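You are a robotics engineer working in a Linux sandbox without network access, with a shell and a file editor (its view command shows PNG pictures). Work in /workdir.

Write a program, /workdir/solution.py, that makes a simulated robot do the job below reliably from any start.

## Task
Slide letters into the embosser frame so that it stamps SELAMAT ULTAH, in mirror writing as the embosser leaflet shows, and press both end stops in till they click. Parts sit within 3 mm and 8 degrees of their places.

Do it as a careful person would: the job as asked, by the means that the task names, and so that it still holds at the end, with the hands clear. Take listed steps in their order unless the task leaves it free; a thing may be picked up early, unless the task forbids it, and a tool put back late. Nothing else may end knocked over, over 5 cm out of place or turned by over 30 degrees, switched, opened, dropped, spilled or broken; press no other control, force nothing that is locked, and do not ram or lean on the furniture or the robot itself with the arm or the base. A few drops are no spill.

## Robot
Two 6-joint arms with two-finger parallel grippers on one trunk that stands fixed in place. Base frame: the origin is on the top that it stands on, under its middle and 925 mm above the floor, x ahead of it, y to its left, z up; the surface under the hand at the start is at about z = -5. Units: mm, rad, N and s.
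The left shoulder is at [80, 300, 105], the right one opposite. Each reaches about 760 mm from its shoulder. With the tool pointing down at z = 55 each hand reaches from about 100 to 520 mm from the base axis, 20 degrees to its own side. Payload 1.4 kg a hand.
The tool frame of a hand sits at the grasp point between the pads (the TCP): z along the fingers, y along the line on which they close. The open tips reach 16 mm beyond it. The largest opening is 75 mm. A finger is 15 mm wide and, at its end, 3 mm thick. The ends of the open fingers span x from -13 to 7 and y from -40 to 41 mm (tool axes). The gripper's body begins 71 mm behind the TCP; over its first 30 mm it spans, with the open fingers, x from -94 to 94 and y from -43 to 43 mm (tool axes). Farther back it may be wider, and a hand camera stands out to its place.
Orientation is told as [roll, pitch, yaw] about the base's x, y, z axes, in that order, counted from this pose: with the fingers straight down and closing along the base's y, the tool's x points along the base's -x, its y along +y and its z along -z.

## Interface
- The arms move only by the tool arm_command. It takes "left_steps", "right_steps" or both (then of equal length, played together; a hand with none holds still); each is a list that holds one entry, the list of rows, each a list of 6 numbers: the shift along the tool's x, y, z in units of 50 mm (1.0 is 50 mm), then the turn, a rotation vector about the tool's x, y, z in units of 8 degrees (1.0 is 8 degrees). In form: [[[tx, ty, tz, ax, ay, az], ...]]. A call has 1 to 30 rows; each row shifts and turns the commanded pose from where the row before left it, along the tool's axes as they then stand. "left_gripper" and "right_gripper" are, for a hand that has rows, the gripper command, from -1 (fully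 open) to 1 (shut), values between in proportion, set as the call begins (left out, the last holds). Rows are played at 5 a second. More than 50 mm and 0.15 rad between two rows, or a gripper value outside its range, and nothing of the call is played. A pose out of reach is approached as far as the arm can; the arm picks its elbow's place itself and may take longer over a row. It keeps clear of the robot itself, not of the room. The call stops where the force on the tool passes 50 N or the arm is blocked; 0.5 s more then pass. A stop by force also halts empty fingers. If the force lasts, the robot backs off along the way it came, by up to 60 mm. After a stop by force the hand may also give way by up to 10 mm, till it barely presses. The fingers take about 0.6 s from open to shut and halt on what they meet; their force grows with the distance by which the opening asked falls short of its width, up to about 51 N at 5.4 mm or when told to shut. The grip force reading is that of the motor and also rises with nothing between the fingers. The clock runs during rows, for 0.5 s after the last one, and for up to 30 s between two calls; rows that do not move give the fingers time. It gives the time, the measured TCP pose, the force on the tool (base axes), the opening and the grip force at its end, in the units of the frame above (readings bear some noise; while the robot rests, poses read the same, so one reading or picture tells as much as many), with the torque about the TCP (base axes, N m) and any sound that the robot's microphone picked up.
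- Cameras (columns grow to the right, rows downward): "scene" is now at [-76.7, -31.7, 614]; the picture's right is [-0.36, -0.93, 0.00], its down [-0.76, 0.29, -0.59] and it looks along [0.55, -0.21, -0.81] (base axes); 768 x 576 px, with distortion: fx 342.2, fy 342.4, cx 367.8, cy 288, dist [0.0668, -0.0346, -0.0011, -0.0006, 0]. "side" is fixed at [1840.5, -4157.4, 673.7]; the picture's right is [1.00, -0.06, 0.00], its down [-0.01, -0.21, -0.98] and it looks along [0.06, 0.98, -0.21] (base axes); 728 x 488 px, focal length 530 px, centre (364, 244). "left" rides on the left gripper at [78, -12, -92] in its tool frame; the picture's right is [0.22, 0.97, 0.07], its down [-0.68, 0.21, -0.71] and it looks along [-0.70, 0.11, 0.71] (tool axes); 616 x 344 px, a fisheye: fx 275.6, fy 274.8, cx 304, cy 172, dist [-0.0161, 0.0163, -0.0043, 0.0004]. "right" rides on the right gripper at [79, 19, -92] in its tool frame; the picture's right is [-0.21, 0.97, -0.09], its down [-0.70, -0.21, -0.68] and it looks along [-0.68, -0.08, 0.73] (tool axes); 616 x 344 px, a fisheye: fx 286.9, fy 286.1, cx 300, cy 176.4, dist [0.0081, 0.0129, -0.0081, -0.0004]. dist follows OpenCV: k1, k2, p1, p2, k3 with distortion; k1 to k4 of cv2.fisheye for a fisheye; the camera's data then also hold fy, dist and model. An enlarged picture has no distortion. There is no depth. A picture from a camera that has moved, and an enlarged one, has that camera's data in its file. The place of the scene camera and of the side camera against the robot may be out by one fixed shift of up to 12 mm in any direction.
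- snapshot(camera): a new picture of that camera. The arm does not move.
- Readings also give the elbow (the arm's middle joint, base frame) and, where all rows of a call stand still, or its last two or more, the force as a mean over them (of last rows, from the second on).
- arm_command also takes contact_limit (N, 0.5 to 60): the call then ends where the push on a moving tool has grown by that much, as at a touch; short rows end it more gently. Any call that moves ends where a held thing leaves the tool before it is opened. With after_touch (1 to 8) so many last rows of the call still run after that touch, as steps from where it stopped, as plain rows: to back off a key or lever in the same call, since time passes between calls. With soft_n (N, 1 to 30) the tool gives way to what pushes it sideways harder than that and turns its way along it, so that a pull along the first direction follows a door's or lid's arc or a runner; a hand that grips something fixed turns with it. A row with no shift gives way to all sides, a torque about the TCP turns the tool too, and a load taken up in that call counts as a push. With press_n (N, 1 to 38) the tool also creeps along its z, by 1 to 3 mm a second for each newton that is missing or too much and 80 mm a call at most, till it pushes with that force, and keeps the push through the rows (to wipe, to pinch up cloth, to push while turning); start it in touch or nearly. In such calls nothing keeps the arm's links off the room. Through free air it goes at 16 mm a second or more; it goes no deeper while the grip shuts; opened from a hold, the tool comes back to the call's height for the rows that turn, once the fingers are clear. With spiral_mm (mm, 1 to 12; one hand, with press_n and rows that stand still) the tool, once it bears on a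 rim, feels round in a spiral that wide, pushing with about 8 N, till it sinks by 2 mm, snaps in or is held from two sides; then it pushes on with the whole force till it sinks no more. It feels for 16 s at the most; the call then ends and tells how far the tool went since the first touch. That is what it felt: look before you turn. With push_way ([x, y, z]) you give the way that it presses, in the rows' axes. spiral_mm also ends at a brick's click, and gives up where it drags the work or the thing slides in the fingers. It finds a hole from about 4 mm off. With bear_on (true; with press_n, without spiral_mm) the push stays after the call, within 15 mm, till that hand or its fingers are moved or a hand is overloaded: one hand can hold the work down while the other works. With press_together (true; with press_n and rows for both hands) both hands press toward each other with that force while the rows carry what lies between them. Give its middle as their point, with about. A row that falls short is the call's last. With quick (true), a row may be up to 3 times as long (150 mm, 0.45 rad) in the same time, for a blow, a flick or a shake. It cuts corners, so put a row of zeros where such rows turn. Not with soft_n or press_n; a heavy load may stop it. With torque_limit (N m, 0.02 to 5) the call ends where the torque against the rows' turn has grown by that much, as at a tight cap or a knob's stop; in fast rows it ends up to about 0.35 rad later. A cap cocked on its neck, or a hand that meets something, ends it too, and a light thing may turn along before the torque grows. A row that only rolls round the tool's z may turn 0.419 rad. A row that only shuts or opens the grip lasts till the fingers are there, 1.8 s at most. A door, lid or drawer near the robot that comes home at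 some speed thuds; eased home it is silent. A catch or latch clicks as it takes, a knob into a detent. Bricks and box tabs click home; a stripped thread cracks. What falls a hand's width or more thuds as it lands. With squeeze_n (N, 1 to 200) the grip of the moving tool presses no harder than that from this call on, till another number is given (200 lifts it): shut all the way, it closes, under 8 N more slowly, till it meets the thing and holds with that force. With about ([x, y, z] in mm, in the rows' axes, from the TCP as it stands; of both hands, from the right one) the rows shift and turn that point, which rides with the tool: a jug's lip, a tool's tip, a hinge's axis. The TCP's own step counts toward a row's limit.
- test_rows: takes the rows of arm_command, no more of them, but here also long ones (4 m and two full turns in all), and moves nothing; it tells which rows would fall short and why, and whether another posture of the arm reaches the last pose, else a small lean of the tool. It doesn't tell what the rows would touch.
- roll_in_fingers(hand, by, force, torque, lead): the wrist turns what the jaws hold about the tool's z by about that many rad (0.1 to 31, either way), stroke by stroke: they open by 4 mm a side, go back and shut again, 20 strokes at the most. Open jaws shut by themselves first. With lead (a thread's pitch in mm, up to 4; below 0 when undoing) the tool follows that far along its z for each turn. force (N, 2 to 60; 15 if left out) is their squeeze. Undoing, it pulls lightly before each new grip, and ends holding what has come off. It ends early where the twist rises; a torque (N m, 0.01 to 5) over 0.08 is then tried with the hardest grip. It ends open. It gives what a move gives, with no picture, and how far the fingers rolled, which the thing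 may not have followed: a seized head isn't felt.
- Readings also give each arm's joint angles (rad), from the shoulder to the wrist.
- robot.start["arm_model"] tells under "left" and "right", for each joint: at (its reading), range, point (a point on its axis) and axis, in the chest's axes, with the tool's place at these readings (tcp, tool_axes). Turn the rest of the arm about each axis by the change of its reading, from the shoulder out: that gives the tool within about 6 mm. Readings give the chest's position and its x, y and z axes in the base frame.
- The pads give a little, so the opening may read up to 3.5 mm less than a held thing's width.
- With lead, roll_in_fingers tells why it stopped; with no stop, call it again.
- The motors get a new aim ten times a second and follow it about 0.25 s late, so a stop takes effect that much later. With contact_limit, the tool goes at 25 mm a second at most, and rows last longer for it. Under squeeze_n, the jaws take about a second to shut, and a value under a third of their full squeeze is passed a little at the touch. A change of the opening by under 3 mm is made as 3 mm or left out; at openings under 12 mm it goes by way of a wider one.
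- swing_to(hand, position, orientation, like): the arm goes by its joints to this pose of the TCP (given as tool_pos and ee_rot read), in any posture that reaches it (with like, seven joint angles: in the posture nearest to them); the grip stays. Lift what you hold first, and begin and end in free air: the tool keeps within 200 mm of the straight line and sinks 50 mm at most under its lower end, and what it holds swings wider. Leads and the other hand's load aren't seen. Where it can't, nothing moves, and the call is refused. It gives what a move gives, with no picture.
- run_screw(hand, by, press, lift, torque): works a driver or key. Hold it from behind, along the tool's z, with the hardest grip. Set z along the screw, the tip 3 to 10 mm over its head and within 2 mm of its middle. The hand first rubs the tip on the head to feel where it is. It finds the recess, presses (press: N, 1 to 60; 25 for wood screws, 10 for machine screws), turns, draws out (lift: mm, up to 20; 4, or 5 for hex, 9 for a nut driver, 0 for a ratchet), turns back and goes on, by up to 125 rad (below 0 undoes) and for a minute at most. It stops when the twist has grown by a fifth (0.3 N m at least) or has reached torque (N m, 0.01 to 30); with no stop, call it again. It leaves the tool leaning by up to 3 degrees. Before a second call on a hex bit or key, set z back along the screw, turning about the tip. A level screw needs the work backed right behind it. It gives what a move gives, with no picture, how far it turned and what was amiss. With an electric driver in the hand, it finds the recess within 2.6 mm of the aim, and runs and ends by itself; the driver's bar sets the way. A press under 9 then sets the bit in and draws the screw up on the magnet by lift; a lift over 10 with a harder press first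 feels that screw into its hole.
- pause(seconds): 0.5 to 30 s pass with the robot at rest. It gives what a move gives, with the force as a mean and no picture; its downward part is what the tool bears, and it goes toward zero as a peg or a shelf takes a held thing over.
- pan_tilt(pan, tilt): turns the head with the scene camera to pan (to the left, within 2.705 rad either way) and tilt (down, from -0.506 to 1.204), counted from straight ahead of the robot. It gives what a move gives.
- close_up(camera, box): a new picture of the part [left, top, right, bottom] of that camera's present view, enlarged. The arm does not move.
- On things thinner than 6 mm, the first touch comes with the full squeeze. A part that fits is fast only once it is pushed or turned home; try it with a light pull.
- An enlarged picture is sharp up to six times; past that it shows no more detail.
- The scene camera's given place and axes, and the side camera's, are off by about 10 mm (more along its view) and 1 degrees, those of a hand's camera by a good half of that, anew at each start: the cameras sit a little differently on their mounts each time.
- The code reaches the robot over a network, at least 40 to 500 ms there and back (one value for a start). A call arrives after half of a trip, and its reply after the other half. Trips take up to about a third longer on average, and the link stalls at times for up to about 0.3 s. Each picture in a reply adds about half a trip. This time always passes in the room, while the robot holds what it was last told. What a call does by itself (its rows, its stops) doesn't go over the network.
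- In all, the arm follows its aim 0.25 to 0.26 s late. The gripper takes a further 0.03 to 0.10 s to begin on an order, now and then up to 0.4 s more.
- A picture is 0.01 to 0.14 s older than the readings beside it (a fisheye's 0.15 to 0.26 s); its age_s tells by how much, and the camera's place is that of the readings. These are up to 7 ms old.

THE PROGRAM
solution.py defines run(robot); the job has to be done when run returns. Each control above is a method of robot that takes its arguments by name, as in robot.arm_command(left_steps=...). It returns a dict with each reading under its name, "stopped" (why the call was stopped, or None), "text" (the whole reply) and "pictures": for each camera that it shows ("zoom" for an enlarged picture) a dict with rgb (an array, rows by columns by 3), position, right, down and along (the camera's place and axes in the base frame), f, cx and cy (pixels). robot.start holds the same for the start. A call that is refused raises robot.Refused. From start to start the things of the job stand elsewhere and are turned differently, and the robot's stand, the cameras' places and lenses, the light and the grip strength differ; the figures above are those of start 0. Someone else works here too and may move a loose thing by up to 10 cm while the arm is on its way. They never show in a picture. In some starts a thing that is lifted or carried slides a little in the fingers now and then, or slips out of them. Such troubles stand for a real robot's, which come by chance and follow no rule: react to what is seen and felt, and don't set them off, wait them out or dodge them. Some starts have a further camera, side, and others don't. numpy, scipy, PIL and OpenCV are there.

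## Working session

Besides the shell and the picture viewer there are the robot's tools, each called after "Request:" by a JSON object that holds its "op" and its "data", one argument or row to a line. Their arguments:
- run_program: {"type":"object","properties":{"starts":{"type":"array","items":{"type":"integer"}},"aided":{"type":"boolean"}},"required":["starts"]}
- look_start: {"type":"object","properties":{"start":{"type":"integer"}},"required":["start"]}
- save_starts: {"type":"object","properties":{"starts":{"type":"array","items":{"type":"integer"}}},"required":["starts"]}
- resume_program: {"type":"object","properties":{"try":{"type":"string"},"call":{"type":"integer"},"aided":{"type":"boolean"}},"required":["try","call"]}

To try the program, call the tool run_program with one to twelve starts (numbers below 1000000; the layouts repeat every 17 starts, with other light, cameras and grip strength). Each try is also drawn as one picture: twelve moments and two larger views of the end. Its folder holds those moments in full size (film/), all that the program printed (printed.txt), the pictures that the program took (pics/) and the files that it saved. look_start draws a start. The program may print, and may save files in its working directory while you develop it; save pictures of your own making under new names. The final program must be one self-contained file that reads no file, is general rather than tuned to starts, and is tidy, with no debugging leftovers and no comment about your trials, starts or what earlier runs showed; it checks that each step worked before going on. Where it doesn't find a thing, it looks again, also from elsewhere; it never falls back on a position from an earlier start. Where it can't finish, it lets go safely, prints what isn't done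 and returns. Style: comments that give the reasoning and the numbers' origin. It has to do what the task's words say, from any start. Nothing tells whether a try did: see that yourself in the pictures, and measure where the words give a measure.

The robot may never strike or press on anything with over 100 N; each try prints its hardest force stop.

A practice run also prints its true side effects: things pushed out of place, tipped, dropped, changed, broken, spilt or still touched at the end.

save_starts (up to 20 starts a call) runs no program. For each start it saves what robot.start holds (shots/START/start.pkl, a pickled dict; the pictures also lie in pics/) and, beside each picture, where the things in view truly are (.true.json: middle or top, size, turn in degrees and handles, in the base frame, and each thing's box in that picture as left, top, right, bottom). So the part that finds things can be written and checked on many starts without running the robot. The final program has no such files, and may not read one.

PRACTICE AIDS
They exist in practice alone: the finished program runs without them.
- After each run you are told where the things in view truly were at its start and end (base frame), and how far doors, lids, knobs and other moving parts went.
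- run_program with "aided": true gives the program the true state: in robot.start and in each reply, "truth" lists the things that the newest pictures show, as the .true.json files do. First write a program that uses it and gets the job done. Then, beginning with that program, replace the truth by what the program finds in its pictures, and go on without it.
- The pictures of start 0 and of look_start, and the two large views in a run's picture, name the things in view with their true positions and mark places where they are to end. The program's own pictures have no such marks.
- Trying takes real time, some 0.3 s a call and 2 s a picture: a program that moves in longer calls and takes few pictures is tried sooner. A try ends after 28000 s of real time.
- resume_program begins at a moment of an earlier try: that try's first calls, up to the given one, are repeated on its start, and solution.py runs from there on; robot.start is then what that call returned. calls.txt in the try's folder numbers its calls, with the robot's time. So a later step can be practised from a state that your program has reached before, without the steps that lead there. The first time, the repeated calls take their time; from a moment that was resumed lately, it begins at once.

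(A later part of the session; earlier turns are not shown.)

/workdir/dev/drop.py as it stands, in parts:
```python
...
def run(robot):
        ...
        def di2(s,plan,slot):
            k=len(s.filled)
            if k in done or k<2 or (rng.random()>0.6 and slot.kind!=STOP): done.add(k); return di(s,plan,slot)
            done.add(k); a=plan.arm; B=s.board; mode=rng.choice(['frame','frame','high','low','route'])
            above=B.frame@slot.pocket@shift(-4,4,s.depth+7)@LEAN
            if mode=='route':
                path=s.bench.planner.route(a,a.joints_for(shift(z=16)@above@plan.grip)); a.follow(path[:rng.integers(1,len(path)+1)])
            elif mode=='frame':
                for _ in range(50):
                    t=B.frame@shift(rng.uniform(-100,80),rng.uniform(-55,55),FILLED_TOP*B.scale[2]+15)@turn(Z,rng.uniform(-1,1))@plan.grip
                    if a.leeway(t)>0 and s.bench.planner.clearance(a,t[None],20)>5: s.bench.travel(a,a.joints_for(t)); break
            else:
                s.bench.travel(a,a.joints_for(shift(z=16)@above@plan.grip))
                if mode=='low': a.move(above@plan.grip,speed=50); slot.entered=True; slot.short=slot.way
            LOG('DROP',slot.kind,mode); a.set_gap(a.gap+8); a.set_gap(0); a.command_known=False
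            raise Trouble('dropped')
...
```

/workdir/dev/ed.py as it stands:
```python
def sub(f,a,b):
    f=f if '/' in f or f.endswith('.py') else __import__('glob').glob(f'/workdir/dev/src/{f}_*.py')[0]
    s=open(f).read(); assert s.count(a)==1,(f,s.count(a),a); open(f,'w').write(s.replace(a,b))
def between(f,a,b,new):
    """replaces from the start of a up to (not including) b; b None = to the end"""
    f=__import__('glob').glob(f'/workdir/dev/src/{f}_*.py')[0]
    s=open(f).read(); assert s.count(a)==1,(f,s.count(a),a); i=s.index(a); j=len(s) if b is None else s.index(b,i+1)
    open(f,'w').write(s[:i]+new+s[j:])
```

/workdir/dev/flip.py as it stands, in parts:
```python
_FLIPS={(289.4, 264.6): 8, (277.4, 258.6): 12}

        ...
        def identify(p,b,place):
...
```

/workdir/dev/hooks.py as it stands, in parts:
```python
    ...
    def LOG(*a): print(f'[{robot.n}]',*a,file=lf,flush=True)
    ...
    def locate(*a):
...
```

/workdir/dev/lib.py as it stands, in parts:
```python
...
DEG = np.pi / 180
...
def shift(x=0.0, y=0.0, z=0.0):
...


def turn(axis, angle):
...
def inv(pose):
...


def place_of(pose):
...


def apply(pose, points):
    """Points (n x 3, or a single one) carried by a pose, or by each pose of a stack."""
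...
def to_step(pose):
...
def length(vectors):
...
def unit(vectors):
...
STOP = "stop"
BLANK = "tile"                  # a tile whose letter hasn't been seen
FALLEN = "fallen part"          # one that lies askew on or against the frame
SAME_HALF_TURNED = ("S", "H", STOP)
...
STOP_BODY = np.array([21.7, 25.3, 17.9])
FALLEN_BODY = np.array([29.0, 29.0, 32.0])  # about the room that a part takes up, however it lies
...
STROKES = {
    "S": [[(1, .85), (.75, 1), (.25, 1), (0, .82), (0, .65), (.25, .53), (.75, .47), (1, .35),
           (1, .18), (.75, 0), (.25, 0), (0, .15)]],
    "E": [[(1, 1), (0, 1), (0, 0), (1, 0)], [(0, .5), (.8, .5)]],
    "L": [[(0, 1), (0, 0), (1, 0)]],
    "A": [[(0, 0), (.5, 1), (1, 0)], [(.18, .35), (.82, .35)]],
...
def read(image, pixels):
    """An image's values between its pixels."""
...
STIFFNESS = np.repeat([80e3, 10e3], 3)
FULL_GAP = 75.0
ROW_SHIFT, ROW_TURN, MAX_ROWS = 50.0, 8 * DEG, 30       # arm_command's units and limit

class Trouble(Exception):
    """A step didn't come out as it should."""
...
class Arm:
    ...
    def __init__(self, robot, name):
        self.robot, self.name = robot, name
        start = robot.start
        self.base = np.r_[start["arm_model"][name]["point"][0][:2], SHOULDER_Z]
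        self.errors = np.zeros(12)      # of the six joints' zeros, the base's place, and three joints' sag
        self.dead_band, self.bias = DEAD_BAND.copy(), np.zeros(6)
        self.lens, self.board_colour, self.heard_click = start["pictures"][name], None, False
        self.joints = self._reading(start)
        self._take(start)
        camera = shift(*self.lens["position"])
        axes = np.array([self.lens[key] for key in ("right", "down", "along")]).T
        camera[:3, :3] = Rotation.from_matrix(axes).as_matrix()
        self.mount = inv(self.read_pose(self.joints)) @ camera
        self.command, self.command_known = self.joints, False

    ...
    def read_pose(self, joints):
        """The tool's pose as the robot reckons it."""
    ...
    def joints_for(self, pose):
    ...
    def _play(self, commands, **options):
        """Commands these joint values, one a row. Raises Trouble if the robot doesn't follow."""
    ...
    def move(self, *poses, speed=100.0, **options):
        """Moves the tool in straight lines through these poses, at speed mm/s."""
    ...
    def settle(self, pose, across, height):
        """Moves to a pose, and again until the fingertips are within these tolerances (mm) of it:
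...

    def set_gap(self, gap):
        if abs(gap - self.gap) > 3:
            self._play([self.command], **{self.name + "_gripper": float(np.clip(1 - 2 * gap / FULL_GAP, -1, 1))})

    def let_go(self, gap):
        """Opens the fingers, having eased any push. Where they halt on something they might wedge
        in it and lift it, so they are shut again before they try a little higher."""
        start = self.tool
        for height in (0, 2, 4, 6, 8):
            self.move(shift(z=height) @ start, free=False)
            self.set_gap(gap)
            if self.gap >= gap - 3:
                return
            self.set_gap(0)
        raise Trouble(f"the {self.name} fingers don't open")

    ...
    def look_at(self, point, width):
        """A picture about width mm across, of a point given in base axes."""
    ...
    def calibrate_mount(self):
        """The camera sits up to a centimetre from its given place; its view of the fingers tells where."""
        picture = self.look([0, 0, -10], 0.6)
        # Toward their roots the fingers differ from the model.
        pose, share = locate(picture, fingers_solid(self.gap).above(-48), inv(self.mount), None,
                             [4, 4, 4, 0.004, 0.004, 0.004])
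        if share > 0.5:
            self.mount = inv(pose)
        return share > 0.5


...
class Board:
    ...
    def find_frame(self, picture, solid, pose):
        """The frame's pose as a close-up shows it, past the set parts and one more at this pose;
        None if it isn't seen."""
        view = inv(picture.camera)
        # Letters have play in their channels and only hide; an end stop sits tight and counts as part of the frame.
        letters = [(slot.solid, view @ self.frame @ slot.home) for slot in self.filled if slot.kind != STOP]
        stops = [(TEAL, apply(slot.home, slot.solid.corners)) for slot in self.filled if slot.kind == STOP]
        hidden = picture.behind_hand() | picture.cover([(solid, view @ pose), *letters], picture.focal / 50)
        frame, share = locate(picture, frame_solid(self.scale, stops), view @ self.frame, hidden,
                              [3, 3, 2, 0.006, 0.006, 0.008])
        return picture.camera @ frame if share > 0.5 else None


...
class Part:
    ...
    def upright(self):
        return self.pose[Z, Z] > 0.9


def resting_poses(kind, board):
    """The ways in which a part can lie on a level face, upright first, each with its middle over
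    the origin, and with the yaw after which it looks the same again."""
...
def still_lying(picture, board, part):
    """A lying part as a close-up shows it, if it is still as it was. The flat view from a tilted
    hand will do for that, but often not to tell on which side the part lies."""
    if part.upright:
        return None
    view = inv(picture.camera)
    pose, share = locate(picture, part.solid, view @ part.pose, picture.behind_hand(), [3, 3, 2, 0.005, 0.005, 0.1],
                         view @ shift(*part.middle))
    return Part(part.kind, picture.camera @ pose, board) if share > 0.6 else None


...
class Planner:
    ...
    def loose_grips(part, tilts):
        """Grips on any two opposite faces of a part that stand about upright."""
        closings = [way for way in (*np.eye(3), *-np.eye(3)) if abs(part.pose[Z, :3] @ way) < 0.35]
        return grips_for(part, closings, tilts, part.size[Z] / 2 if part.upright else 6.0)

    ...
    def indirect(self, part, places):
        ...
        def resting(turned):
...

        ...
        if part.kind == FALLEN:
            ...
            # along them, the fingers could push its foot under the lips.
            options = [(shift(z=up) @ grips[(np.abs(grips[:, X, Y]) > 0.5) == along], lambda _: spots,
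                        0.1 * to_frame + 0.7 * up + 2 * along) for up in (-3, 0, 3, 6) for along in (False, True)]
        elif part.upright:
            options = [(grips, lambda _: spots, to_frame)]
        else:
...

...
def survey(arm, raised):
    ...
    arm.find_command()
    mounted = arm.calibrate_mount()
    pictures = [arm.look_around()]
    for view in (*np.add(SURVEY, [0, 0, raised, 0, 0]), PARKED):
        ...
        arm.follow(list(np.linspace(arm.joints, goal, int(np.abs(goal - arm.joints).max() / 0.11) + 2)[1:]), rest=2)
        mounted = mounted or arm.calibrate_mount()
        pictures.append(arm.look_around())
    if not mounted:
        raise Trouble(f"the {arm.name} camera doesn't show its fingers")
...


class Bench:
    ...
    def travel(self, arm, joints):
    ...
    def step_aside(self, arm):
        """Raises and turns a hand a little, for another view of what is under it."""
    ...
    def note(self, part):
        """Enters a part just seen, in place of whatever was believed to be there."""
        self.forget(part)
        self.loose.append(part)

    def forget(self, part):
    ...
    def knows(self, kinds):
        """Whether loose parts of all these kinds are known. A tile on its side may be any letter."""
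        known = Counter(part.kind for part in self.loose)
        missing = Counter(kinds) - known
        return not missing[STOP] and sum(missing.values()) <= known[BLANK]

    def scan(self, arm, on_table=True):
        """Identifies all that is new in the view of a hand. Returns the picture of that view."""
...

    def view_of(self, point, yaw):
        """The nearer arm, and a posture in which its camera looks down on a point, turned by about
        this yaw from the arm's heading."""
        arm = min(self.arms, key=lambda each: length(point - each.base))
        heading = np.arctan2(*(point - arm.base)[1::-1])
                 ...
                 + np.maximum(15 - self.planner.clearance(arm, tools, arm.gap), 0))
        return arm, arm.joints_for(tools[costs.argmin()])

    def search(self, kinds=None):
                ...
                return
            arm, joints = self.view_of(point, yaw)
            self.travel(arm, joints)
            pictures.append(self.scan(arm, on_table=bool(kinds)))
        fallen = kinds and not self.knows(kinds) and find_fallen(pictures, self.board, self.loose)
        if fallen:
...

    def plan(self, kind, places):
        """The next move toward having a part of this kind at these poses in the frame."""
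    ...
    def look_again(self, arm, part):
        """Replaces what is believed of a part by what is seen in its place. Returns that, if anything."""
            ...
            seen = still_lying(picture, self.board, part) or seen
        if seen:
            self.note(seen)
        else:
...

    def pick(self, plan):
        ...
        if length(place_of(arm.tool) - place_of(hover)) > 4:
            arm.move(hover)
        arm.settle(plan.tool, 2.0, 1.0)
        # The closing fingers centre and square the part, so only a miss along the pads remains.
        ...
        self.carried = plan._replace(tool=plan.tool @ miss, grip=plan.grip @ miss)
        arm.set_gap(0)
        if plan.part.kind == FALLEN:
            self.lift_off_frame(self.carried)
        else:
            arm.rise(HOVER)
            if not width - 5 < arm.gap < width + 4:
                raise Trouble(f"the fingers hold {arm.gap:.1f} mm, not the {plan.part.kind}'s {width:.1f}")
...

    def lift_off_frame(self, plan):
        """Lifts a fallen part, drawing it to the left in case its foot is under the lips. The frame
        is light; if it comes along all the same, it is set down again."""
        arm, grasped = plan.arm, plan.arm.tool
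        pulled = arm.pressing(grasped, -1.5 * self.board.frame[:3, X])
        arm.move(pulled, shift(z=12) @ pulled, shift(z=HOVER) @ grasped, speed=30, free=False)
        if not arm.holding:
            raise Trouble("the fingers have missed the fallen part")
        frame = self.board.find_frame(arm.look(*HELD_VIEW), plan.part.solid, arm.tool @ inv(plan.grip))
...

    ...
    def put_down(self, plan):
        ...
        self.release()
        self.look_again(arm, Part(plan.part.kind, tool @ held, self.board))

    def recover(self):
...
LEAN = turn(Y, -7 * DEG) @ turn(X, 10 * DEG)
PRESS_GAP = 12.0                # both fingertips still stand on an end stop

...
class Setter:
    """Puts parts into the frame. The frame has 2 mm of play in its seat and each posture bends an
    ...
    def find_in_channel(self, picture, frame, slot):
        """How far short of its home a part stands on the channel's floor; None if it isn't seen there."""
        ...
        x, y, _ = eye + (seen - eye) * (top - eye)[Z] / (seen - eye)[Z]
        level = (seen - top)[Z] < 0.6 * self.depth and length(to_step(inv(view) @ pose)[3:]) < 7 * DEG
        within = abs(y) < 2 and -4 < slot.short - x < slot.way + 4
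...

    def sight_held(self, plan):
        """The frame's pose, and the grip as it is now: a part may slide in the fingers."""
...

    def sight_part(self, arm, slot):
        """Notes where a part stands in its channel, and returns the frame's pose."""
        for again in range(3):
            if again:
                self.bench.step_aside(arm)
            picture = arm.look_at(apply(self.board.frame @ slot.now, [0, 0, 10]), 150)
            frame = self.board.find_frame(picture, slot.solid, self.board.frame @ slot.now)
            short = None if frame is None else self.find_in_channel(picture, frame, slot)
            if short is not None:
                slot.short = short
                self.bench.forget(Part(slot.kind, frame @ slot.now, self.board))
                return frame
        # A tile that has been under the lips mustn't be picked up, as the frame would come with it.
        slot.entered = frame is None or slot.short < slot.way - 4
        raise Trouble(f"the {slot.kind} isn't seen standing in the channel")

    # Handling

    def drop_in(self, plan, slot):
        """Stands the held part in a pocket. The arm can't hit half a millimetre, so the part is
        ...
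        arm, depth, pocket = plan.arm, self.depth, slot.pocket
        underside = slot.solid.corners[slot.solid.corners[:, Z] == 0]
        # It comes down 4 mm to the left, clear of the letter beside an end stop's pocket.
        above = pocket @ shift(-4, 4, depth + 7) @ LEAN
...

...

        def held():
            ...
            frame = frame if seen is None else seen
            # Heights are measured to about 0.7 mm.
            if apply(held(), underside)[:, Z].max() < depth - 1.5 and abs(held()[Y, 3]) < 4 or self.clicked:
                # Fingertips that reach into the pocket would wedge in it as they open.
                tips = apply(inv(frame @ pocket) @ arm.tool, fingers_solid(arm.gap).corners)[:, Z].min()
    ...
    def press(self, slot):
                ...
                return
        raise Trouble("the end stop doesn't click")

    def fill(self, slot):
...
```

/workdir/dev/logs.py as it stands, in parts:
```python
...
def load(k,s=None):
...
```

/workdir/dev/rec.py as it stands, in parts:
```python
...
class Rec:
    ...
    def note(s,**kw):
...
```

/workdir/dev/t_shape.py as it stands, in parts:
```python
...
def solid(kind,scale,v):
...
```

```bash
cd /workdir/dev; cp -r src old/src_018; PYTHONPATH=. python - <<'E'
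from ed import *
# mount once
sub('p3','''        self.mount = inv(self.read_pose(self.joints)) @ camera
''','''        self.mount, self.mount_known = inv(self.read_pose(self.joints)) @ camera, False
''')
sub('p3','''        """The camera sits up to a centimetre from its given place; its view of the fingers tells where."""
        picture''','''        """The camera sits up to a centimetre from its given place; its view of the fingers tells
        where. That is done once, while they are still wide open."""
        if self.mount_known:
            return
        picture''')
sub('p3','''            self.mount = inv(pose)
        return share > 0.5
''','''            self.mount, self.mount_known = inv(pose), True
''')
sub('p7','''    mounted = arm.calibrate_mount()
''','''    arm.calibrate_mount()
''')
sub('p7','''        mounted = mounted or arm.calibrate_mount()
''','''        arm.calibrate_mount()
''')
sub('p7','if not mounted:','if not arm.mount_known:')
# squeeze
between('p3','    def set_gap(','    def let_go','''    def set_gap(self, gap, squeeze=FULL_SQUEEZE):
        if abs(gap - self.gap) > 3:
            order = float(np.clip(1 - 2 * gap / FULL_GAP, -1, 1))
            self._play([self.command], squeeze_n=squeeze, **{self.name + "_gripper": order})

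''')
sub('p3','FULL_GAP = 75.0\n','FULL_GAP, FULL_SQUEEZE = 75.0, 200\n')
sub('p7','''            arm.move(hover)
''','''            arm.settle(hover, 3.0, 6.0)
''')
sub('p7','''        arm.set_gap(0)
        if plan.part.kind == FALLEN:
            self.lift_off_frame(self.carried)
        else:
''','''        if plan.part.kind == FALLEN:
            self.lift_off_frame(self.carried)
        else:
            arm.set_gap(0)
''')
sub('p7','''        """Lifts a fallen part, drawing it to the left in case its foot is under the lips. The frame
        is light; if it comes along all the same, it is set down again."""
        arm, grasped = plan.arm, plan.arm.tool
''','''        """Lifts a fallen part, drawing it to the left in case its foot is under the lips. The frame
        is light; if it comes along all the same, it is set down again."""
        arm = plan.arm
        # The closing fingers right a tilted part, which levers against the frame with about their force.
        arm.set_gap(0, squeeze=20)
        grasped = arm.tool
''')
# stop orientation
sub('p5','''        return self.pose[Z, Z] > 0.9
''','''        return self.pose[Z, Z] > 0.9

    def turn_over(self):
        self.pose = self.pose @ shift(z=self.size[Z]) @ turn(Y, np.pi)
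''')
sub('p5','''    if part.upright:
        return None
    view = inv(picture.camera)
    pose, share = locate(picture, part.solid''','''    view = inv(picture.camera)
    pose, share = locate(picture, part.solid''')
between('p7','        self.forget(part)\n        picture = arm.look_at','        if seen:\n','''        left_lying = part in self.loose and not part.upright
        self.forget(part)
        picture = arm.look_at(part.middle, 100)
        seen = identify(picture, self.board, part.middle)
        if left_lying and not (seen and seen.kind in STROKES):
            seen = still_lying(picture, self.board, part) or seen
        # An end stop's top and bottom look alike, so which is which has to be kept in mind.
        if seen and seen.kind == STOP and seen.pose[:3, Z] @ part.pose[:3, Z] < 0:
            seen.turn_over()
''')
sub('p7','''        self.look_again(arm, Part(plan.part.kind, tool @ held, self.board))
''','''        part = Part(plan.part.kind, tool @ held, self.board)
        # Under 35 degrees, the view is too flat to tell how it has come to rest.
        if unit(place_of(arm.tool @ arm.mount) - part.middle)[Z] < np.sin(35 * DEG):
            arm = self.view(part.middle)
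        self.look_again(arm, part)
''')
sub('p7','''    def view_of(self, point, yaw):
        """The nearer arm, and a posture in which its camera looks down on a point, turned by about
        this yaw from the arm's heading."""
''','''    def view(self, point, yaw=0.0):
        """Takes the nearer arm to where its camera looks down on a point, turned by about this yaw
        from the arm's heading. Returns that arm."""
''')
sub('p7','''        return arm, arm.joints_for(tools[costs.argmin()])
''','''        self.travel(arm, arm.joints_for(tools[costs.argmin()]))
        return arm
''')
sub('p7','''            arm, joints = self.view_of(point, yaw)
            self.travel(arm, joints)
            pictures.append(self.scan(arm, on_table=bool(kinds)))
''','''            pictures.append(self.scan(self.view(point, yaw), on_table=bool(kinds)))
''')
sub('p7','''        """Whether loose parts of all these kinds are known. A tile on its side may be any letter."""''',
'''        """Whether loose parts of all these kinds are known. A tile on its side may be any letter,
        and a fallen part anything."""''')
sub('p7','return not missing[STOP] and sum','return known[FALLEN] > 0 or not missing[STOP] and sum')
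sub('p6','part.size[Z] / 2 if part.upright else 6.0','part.size[Z] / 2 if part.upright or part.kind == FALLEN else 6.0')
sub('p6','''            options = [(shift(z=up) @ grips[(np.abs(grips[:, X, Y]) > 0.5) == along], lambda _: spots,
                        0.1 * to_frame + 0.7 * up + 2 * along) for up in (-3, 0, 3, 6) for along in (False, True)]
''','''            options = [(shift(z=up * part.pose[Z, Z]) @ grips[(np.abs(grips[:, X, Y]) > 0.5) == along],
                        lambda _: resting(inv(self.board.frame) @ part.pose), 0.1 * to_frame + 0.7 * up + 2 * along)
                       for up in (-3, 0, 3, 6) for along in (False, True)]
''')
sub('p1','FALLEN = "fallen part"          # one that lies askew on or against the frame','FALLEN = "fallen part"          # one that lies wrongly in, on or against the frame')
sub('p8','''        raise Trouble("the end stop doesn't click")
''','''        # Upside down it looks the same but doesn't catch, so it has to come out and be turned over.
        lower = (FALLEN_BODY - STOP_BODY)[Z] * self.board.scale[Z] / 2
        part = Part(FALLEN, self.board.frame @ slot.now @ shift(z=-lower), self.board)
        part.turn_over()
        self.bench.note(part)
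        slot.entered = False
        raise Trouble("the end stop doesn't click this way up")
''')
# checks
between('p8','        level = (seen - top)[Z]','    def sight_held','''        square = length(to_step(inv(view) @ pose)[3:]) < 7 * DEG and share > 0.57
        within = abs(y) < 2 and -4 < slot.short - x < slot.way + 4
        # A plain end stop has too few edges to show its height; its click will tell that.
        down = slot.kind == STOP or (seen - top)[Z] < 0.6 * self.depth and share > on_rim - 0.1
        return slot.short - x if square and within and down else None

''')
between('p8','    def sight_part(','    # Handling','''    def sight_part(self, arm, slot):
        """Notes where a part stands in its channel, and returns the frame's pose. It is looked for
        where it should be, from three sides, and then all along its way."""
        expected, frame_seen = slot.short, False
        for again, slot.short in enumerate([expected] * 3 + list(np.arange(slot.way, -8, -15))):
            if again in (1, 2):
                self.bench.step_aside(arm)
            picture = arm.look_at(apply(self.board.frame @ slot.now, [0, 0, 10]), 150)
            frame = self.board.find_frame(picture, slot.solid, self.board.frame @ slot.now)
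            short = None if frame is None else self.find_in_channel(picture, frame, slot)
            if short is not None:
                slot.short = short
                self.bench.forget(Part(slot.kind, frame @ slot.now, self.board))
                return frame
            frame_seen |= frame is not None
        slot.short, slot.entered = expected, self.clicked or not frame_seen
        raise Trouble(f"the {slot.kind} isn't seen standing in the channel")

''')
sub('p8','''            # Heights are measured to about 0.7 mm.
            if apply(held(), underside)[:, Z].max() < depth - 1.5 and abs(held()[Y, 3]) < 4 or self.clicked:
''','''            # Under this push its height reads 0.6 mm low, give or take 0.8.
            halfway = (depth + (STOP_FLOAT if slot.kind == STOP else 0)) / 2 - 0.6
            if held()[Z, 3] < halfway and abs(held()[Y, 3]) < 2.5 or self.clicked:
''')
sub('p8','''        underside = slot.solid.corners[slot.solid.corners[:, Z] == 0]
''','')
sub('p8','''PRESS_GAP = 12.0 ''','''STOP_FLOAT = 1.8                # until it clicks, an end stop rests this high on its catch
PRESS_GAP = 12.0 ''')
E
grep -n "view_of" -r src hooks.py mkdrop.py
python - <<'E'
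s=open('/workdir/dev/flip.py').read().split('\n')[0]
open('/workdir/dev/flip.py','w').write(s+'''
_run2=run
def run(robot):
    P=robot.start['pictures']; key=_FLIPS.get((round(P['left']['f'],1),round(P['right']['f'],1)))
    if key:
        if key!=12: Setter.steps_left=property(lambda s:[(0,7,STOP),(1,5,STOP)][len(s.filled):])
        f0=Setter.fill; done=[]
        def fill(s,slot):
            if slot.kind==STOP and not done:
                done.append(1); LOG('FLIP')
                for p in s.bench.loose:
                    if p.kind==STOP: p.turn_over()
            f0(s,slot)
        Setter.fill=fill
    _run2(robot)
''')
import pickle
keys={}
for s in (8,12,14,15):
    st=pickle.load(open(f'/workdir/shots/{s}/start.pkl','rb')); keys[round(st['pictures']['left']['f'],1),round(st['pictures']['right']['f'],1)]=int(s)
t=open('/workdir/dev/flip.py').read().split('\n',1)[1]; open('/workdir/dev/flip.py','w').write(f'_FLIPS={keys!r}\n'+t)
E
sed -i 's/s.n>950/s.n>1200/' rec.py; SEED=2 python mkdrop.py 4 9 11; sed -i 's/rng.random()>0.6/rng.random()>0.35/' drop.py; python build.py hooks.py drop.py flip.py
```

```text
{(267.3, 250.6): 4, (268.4, 275.8): 9, (272.8, 270.2): 11}
```

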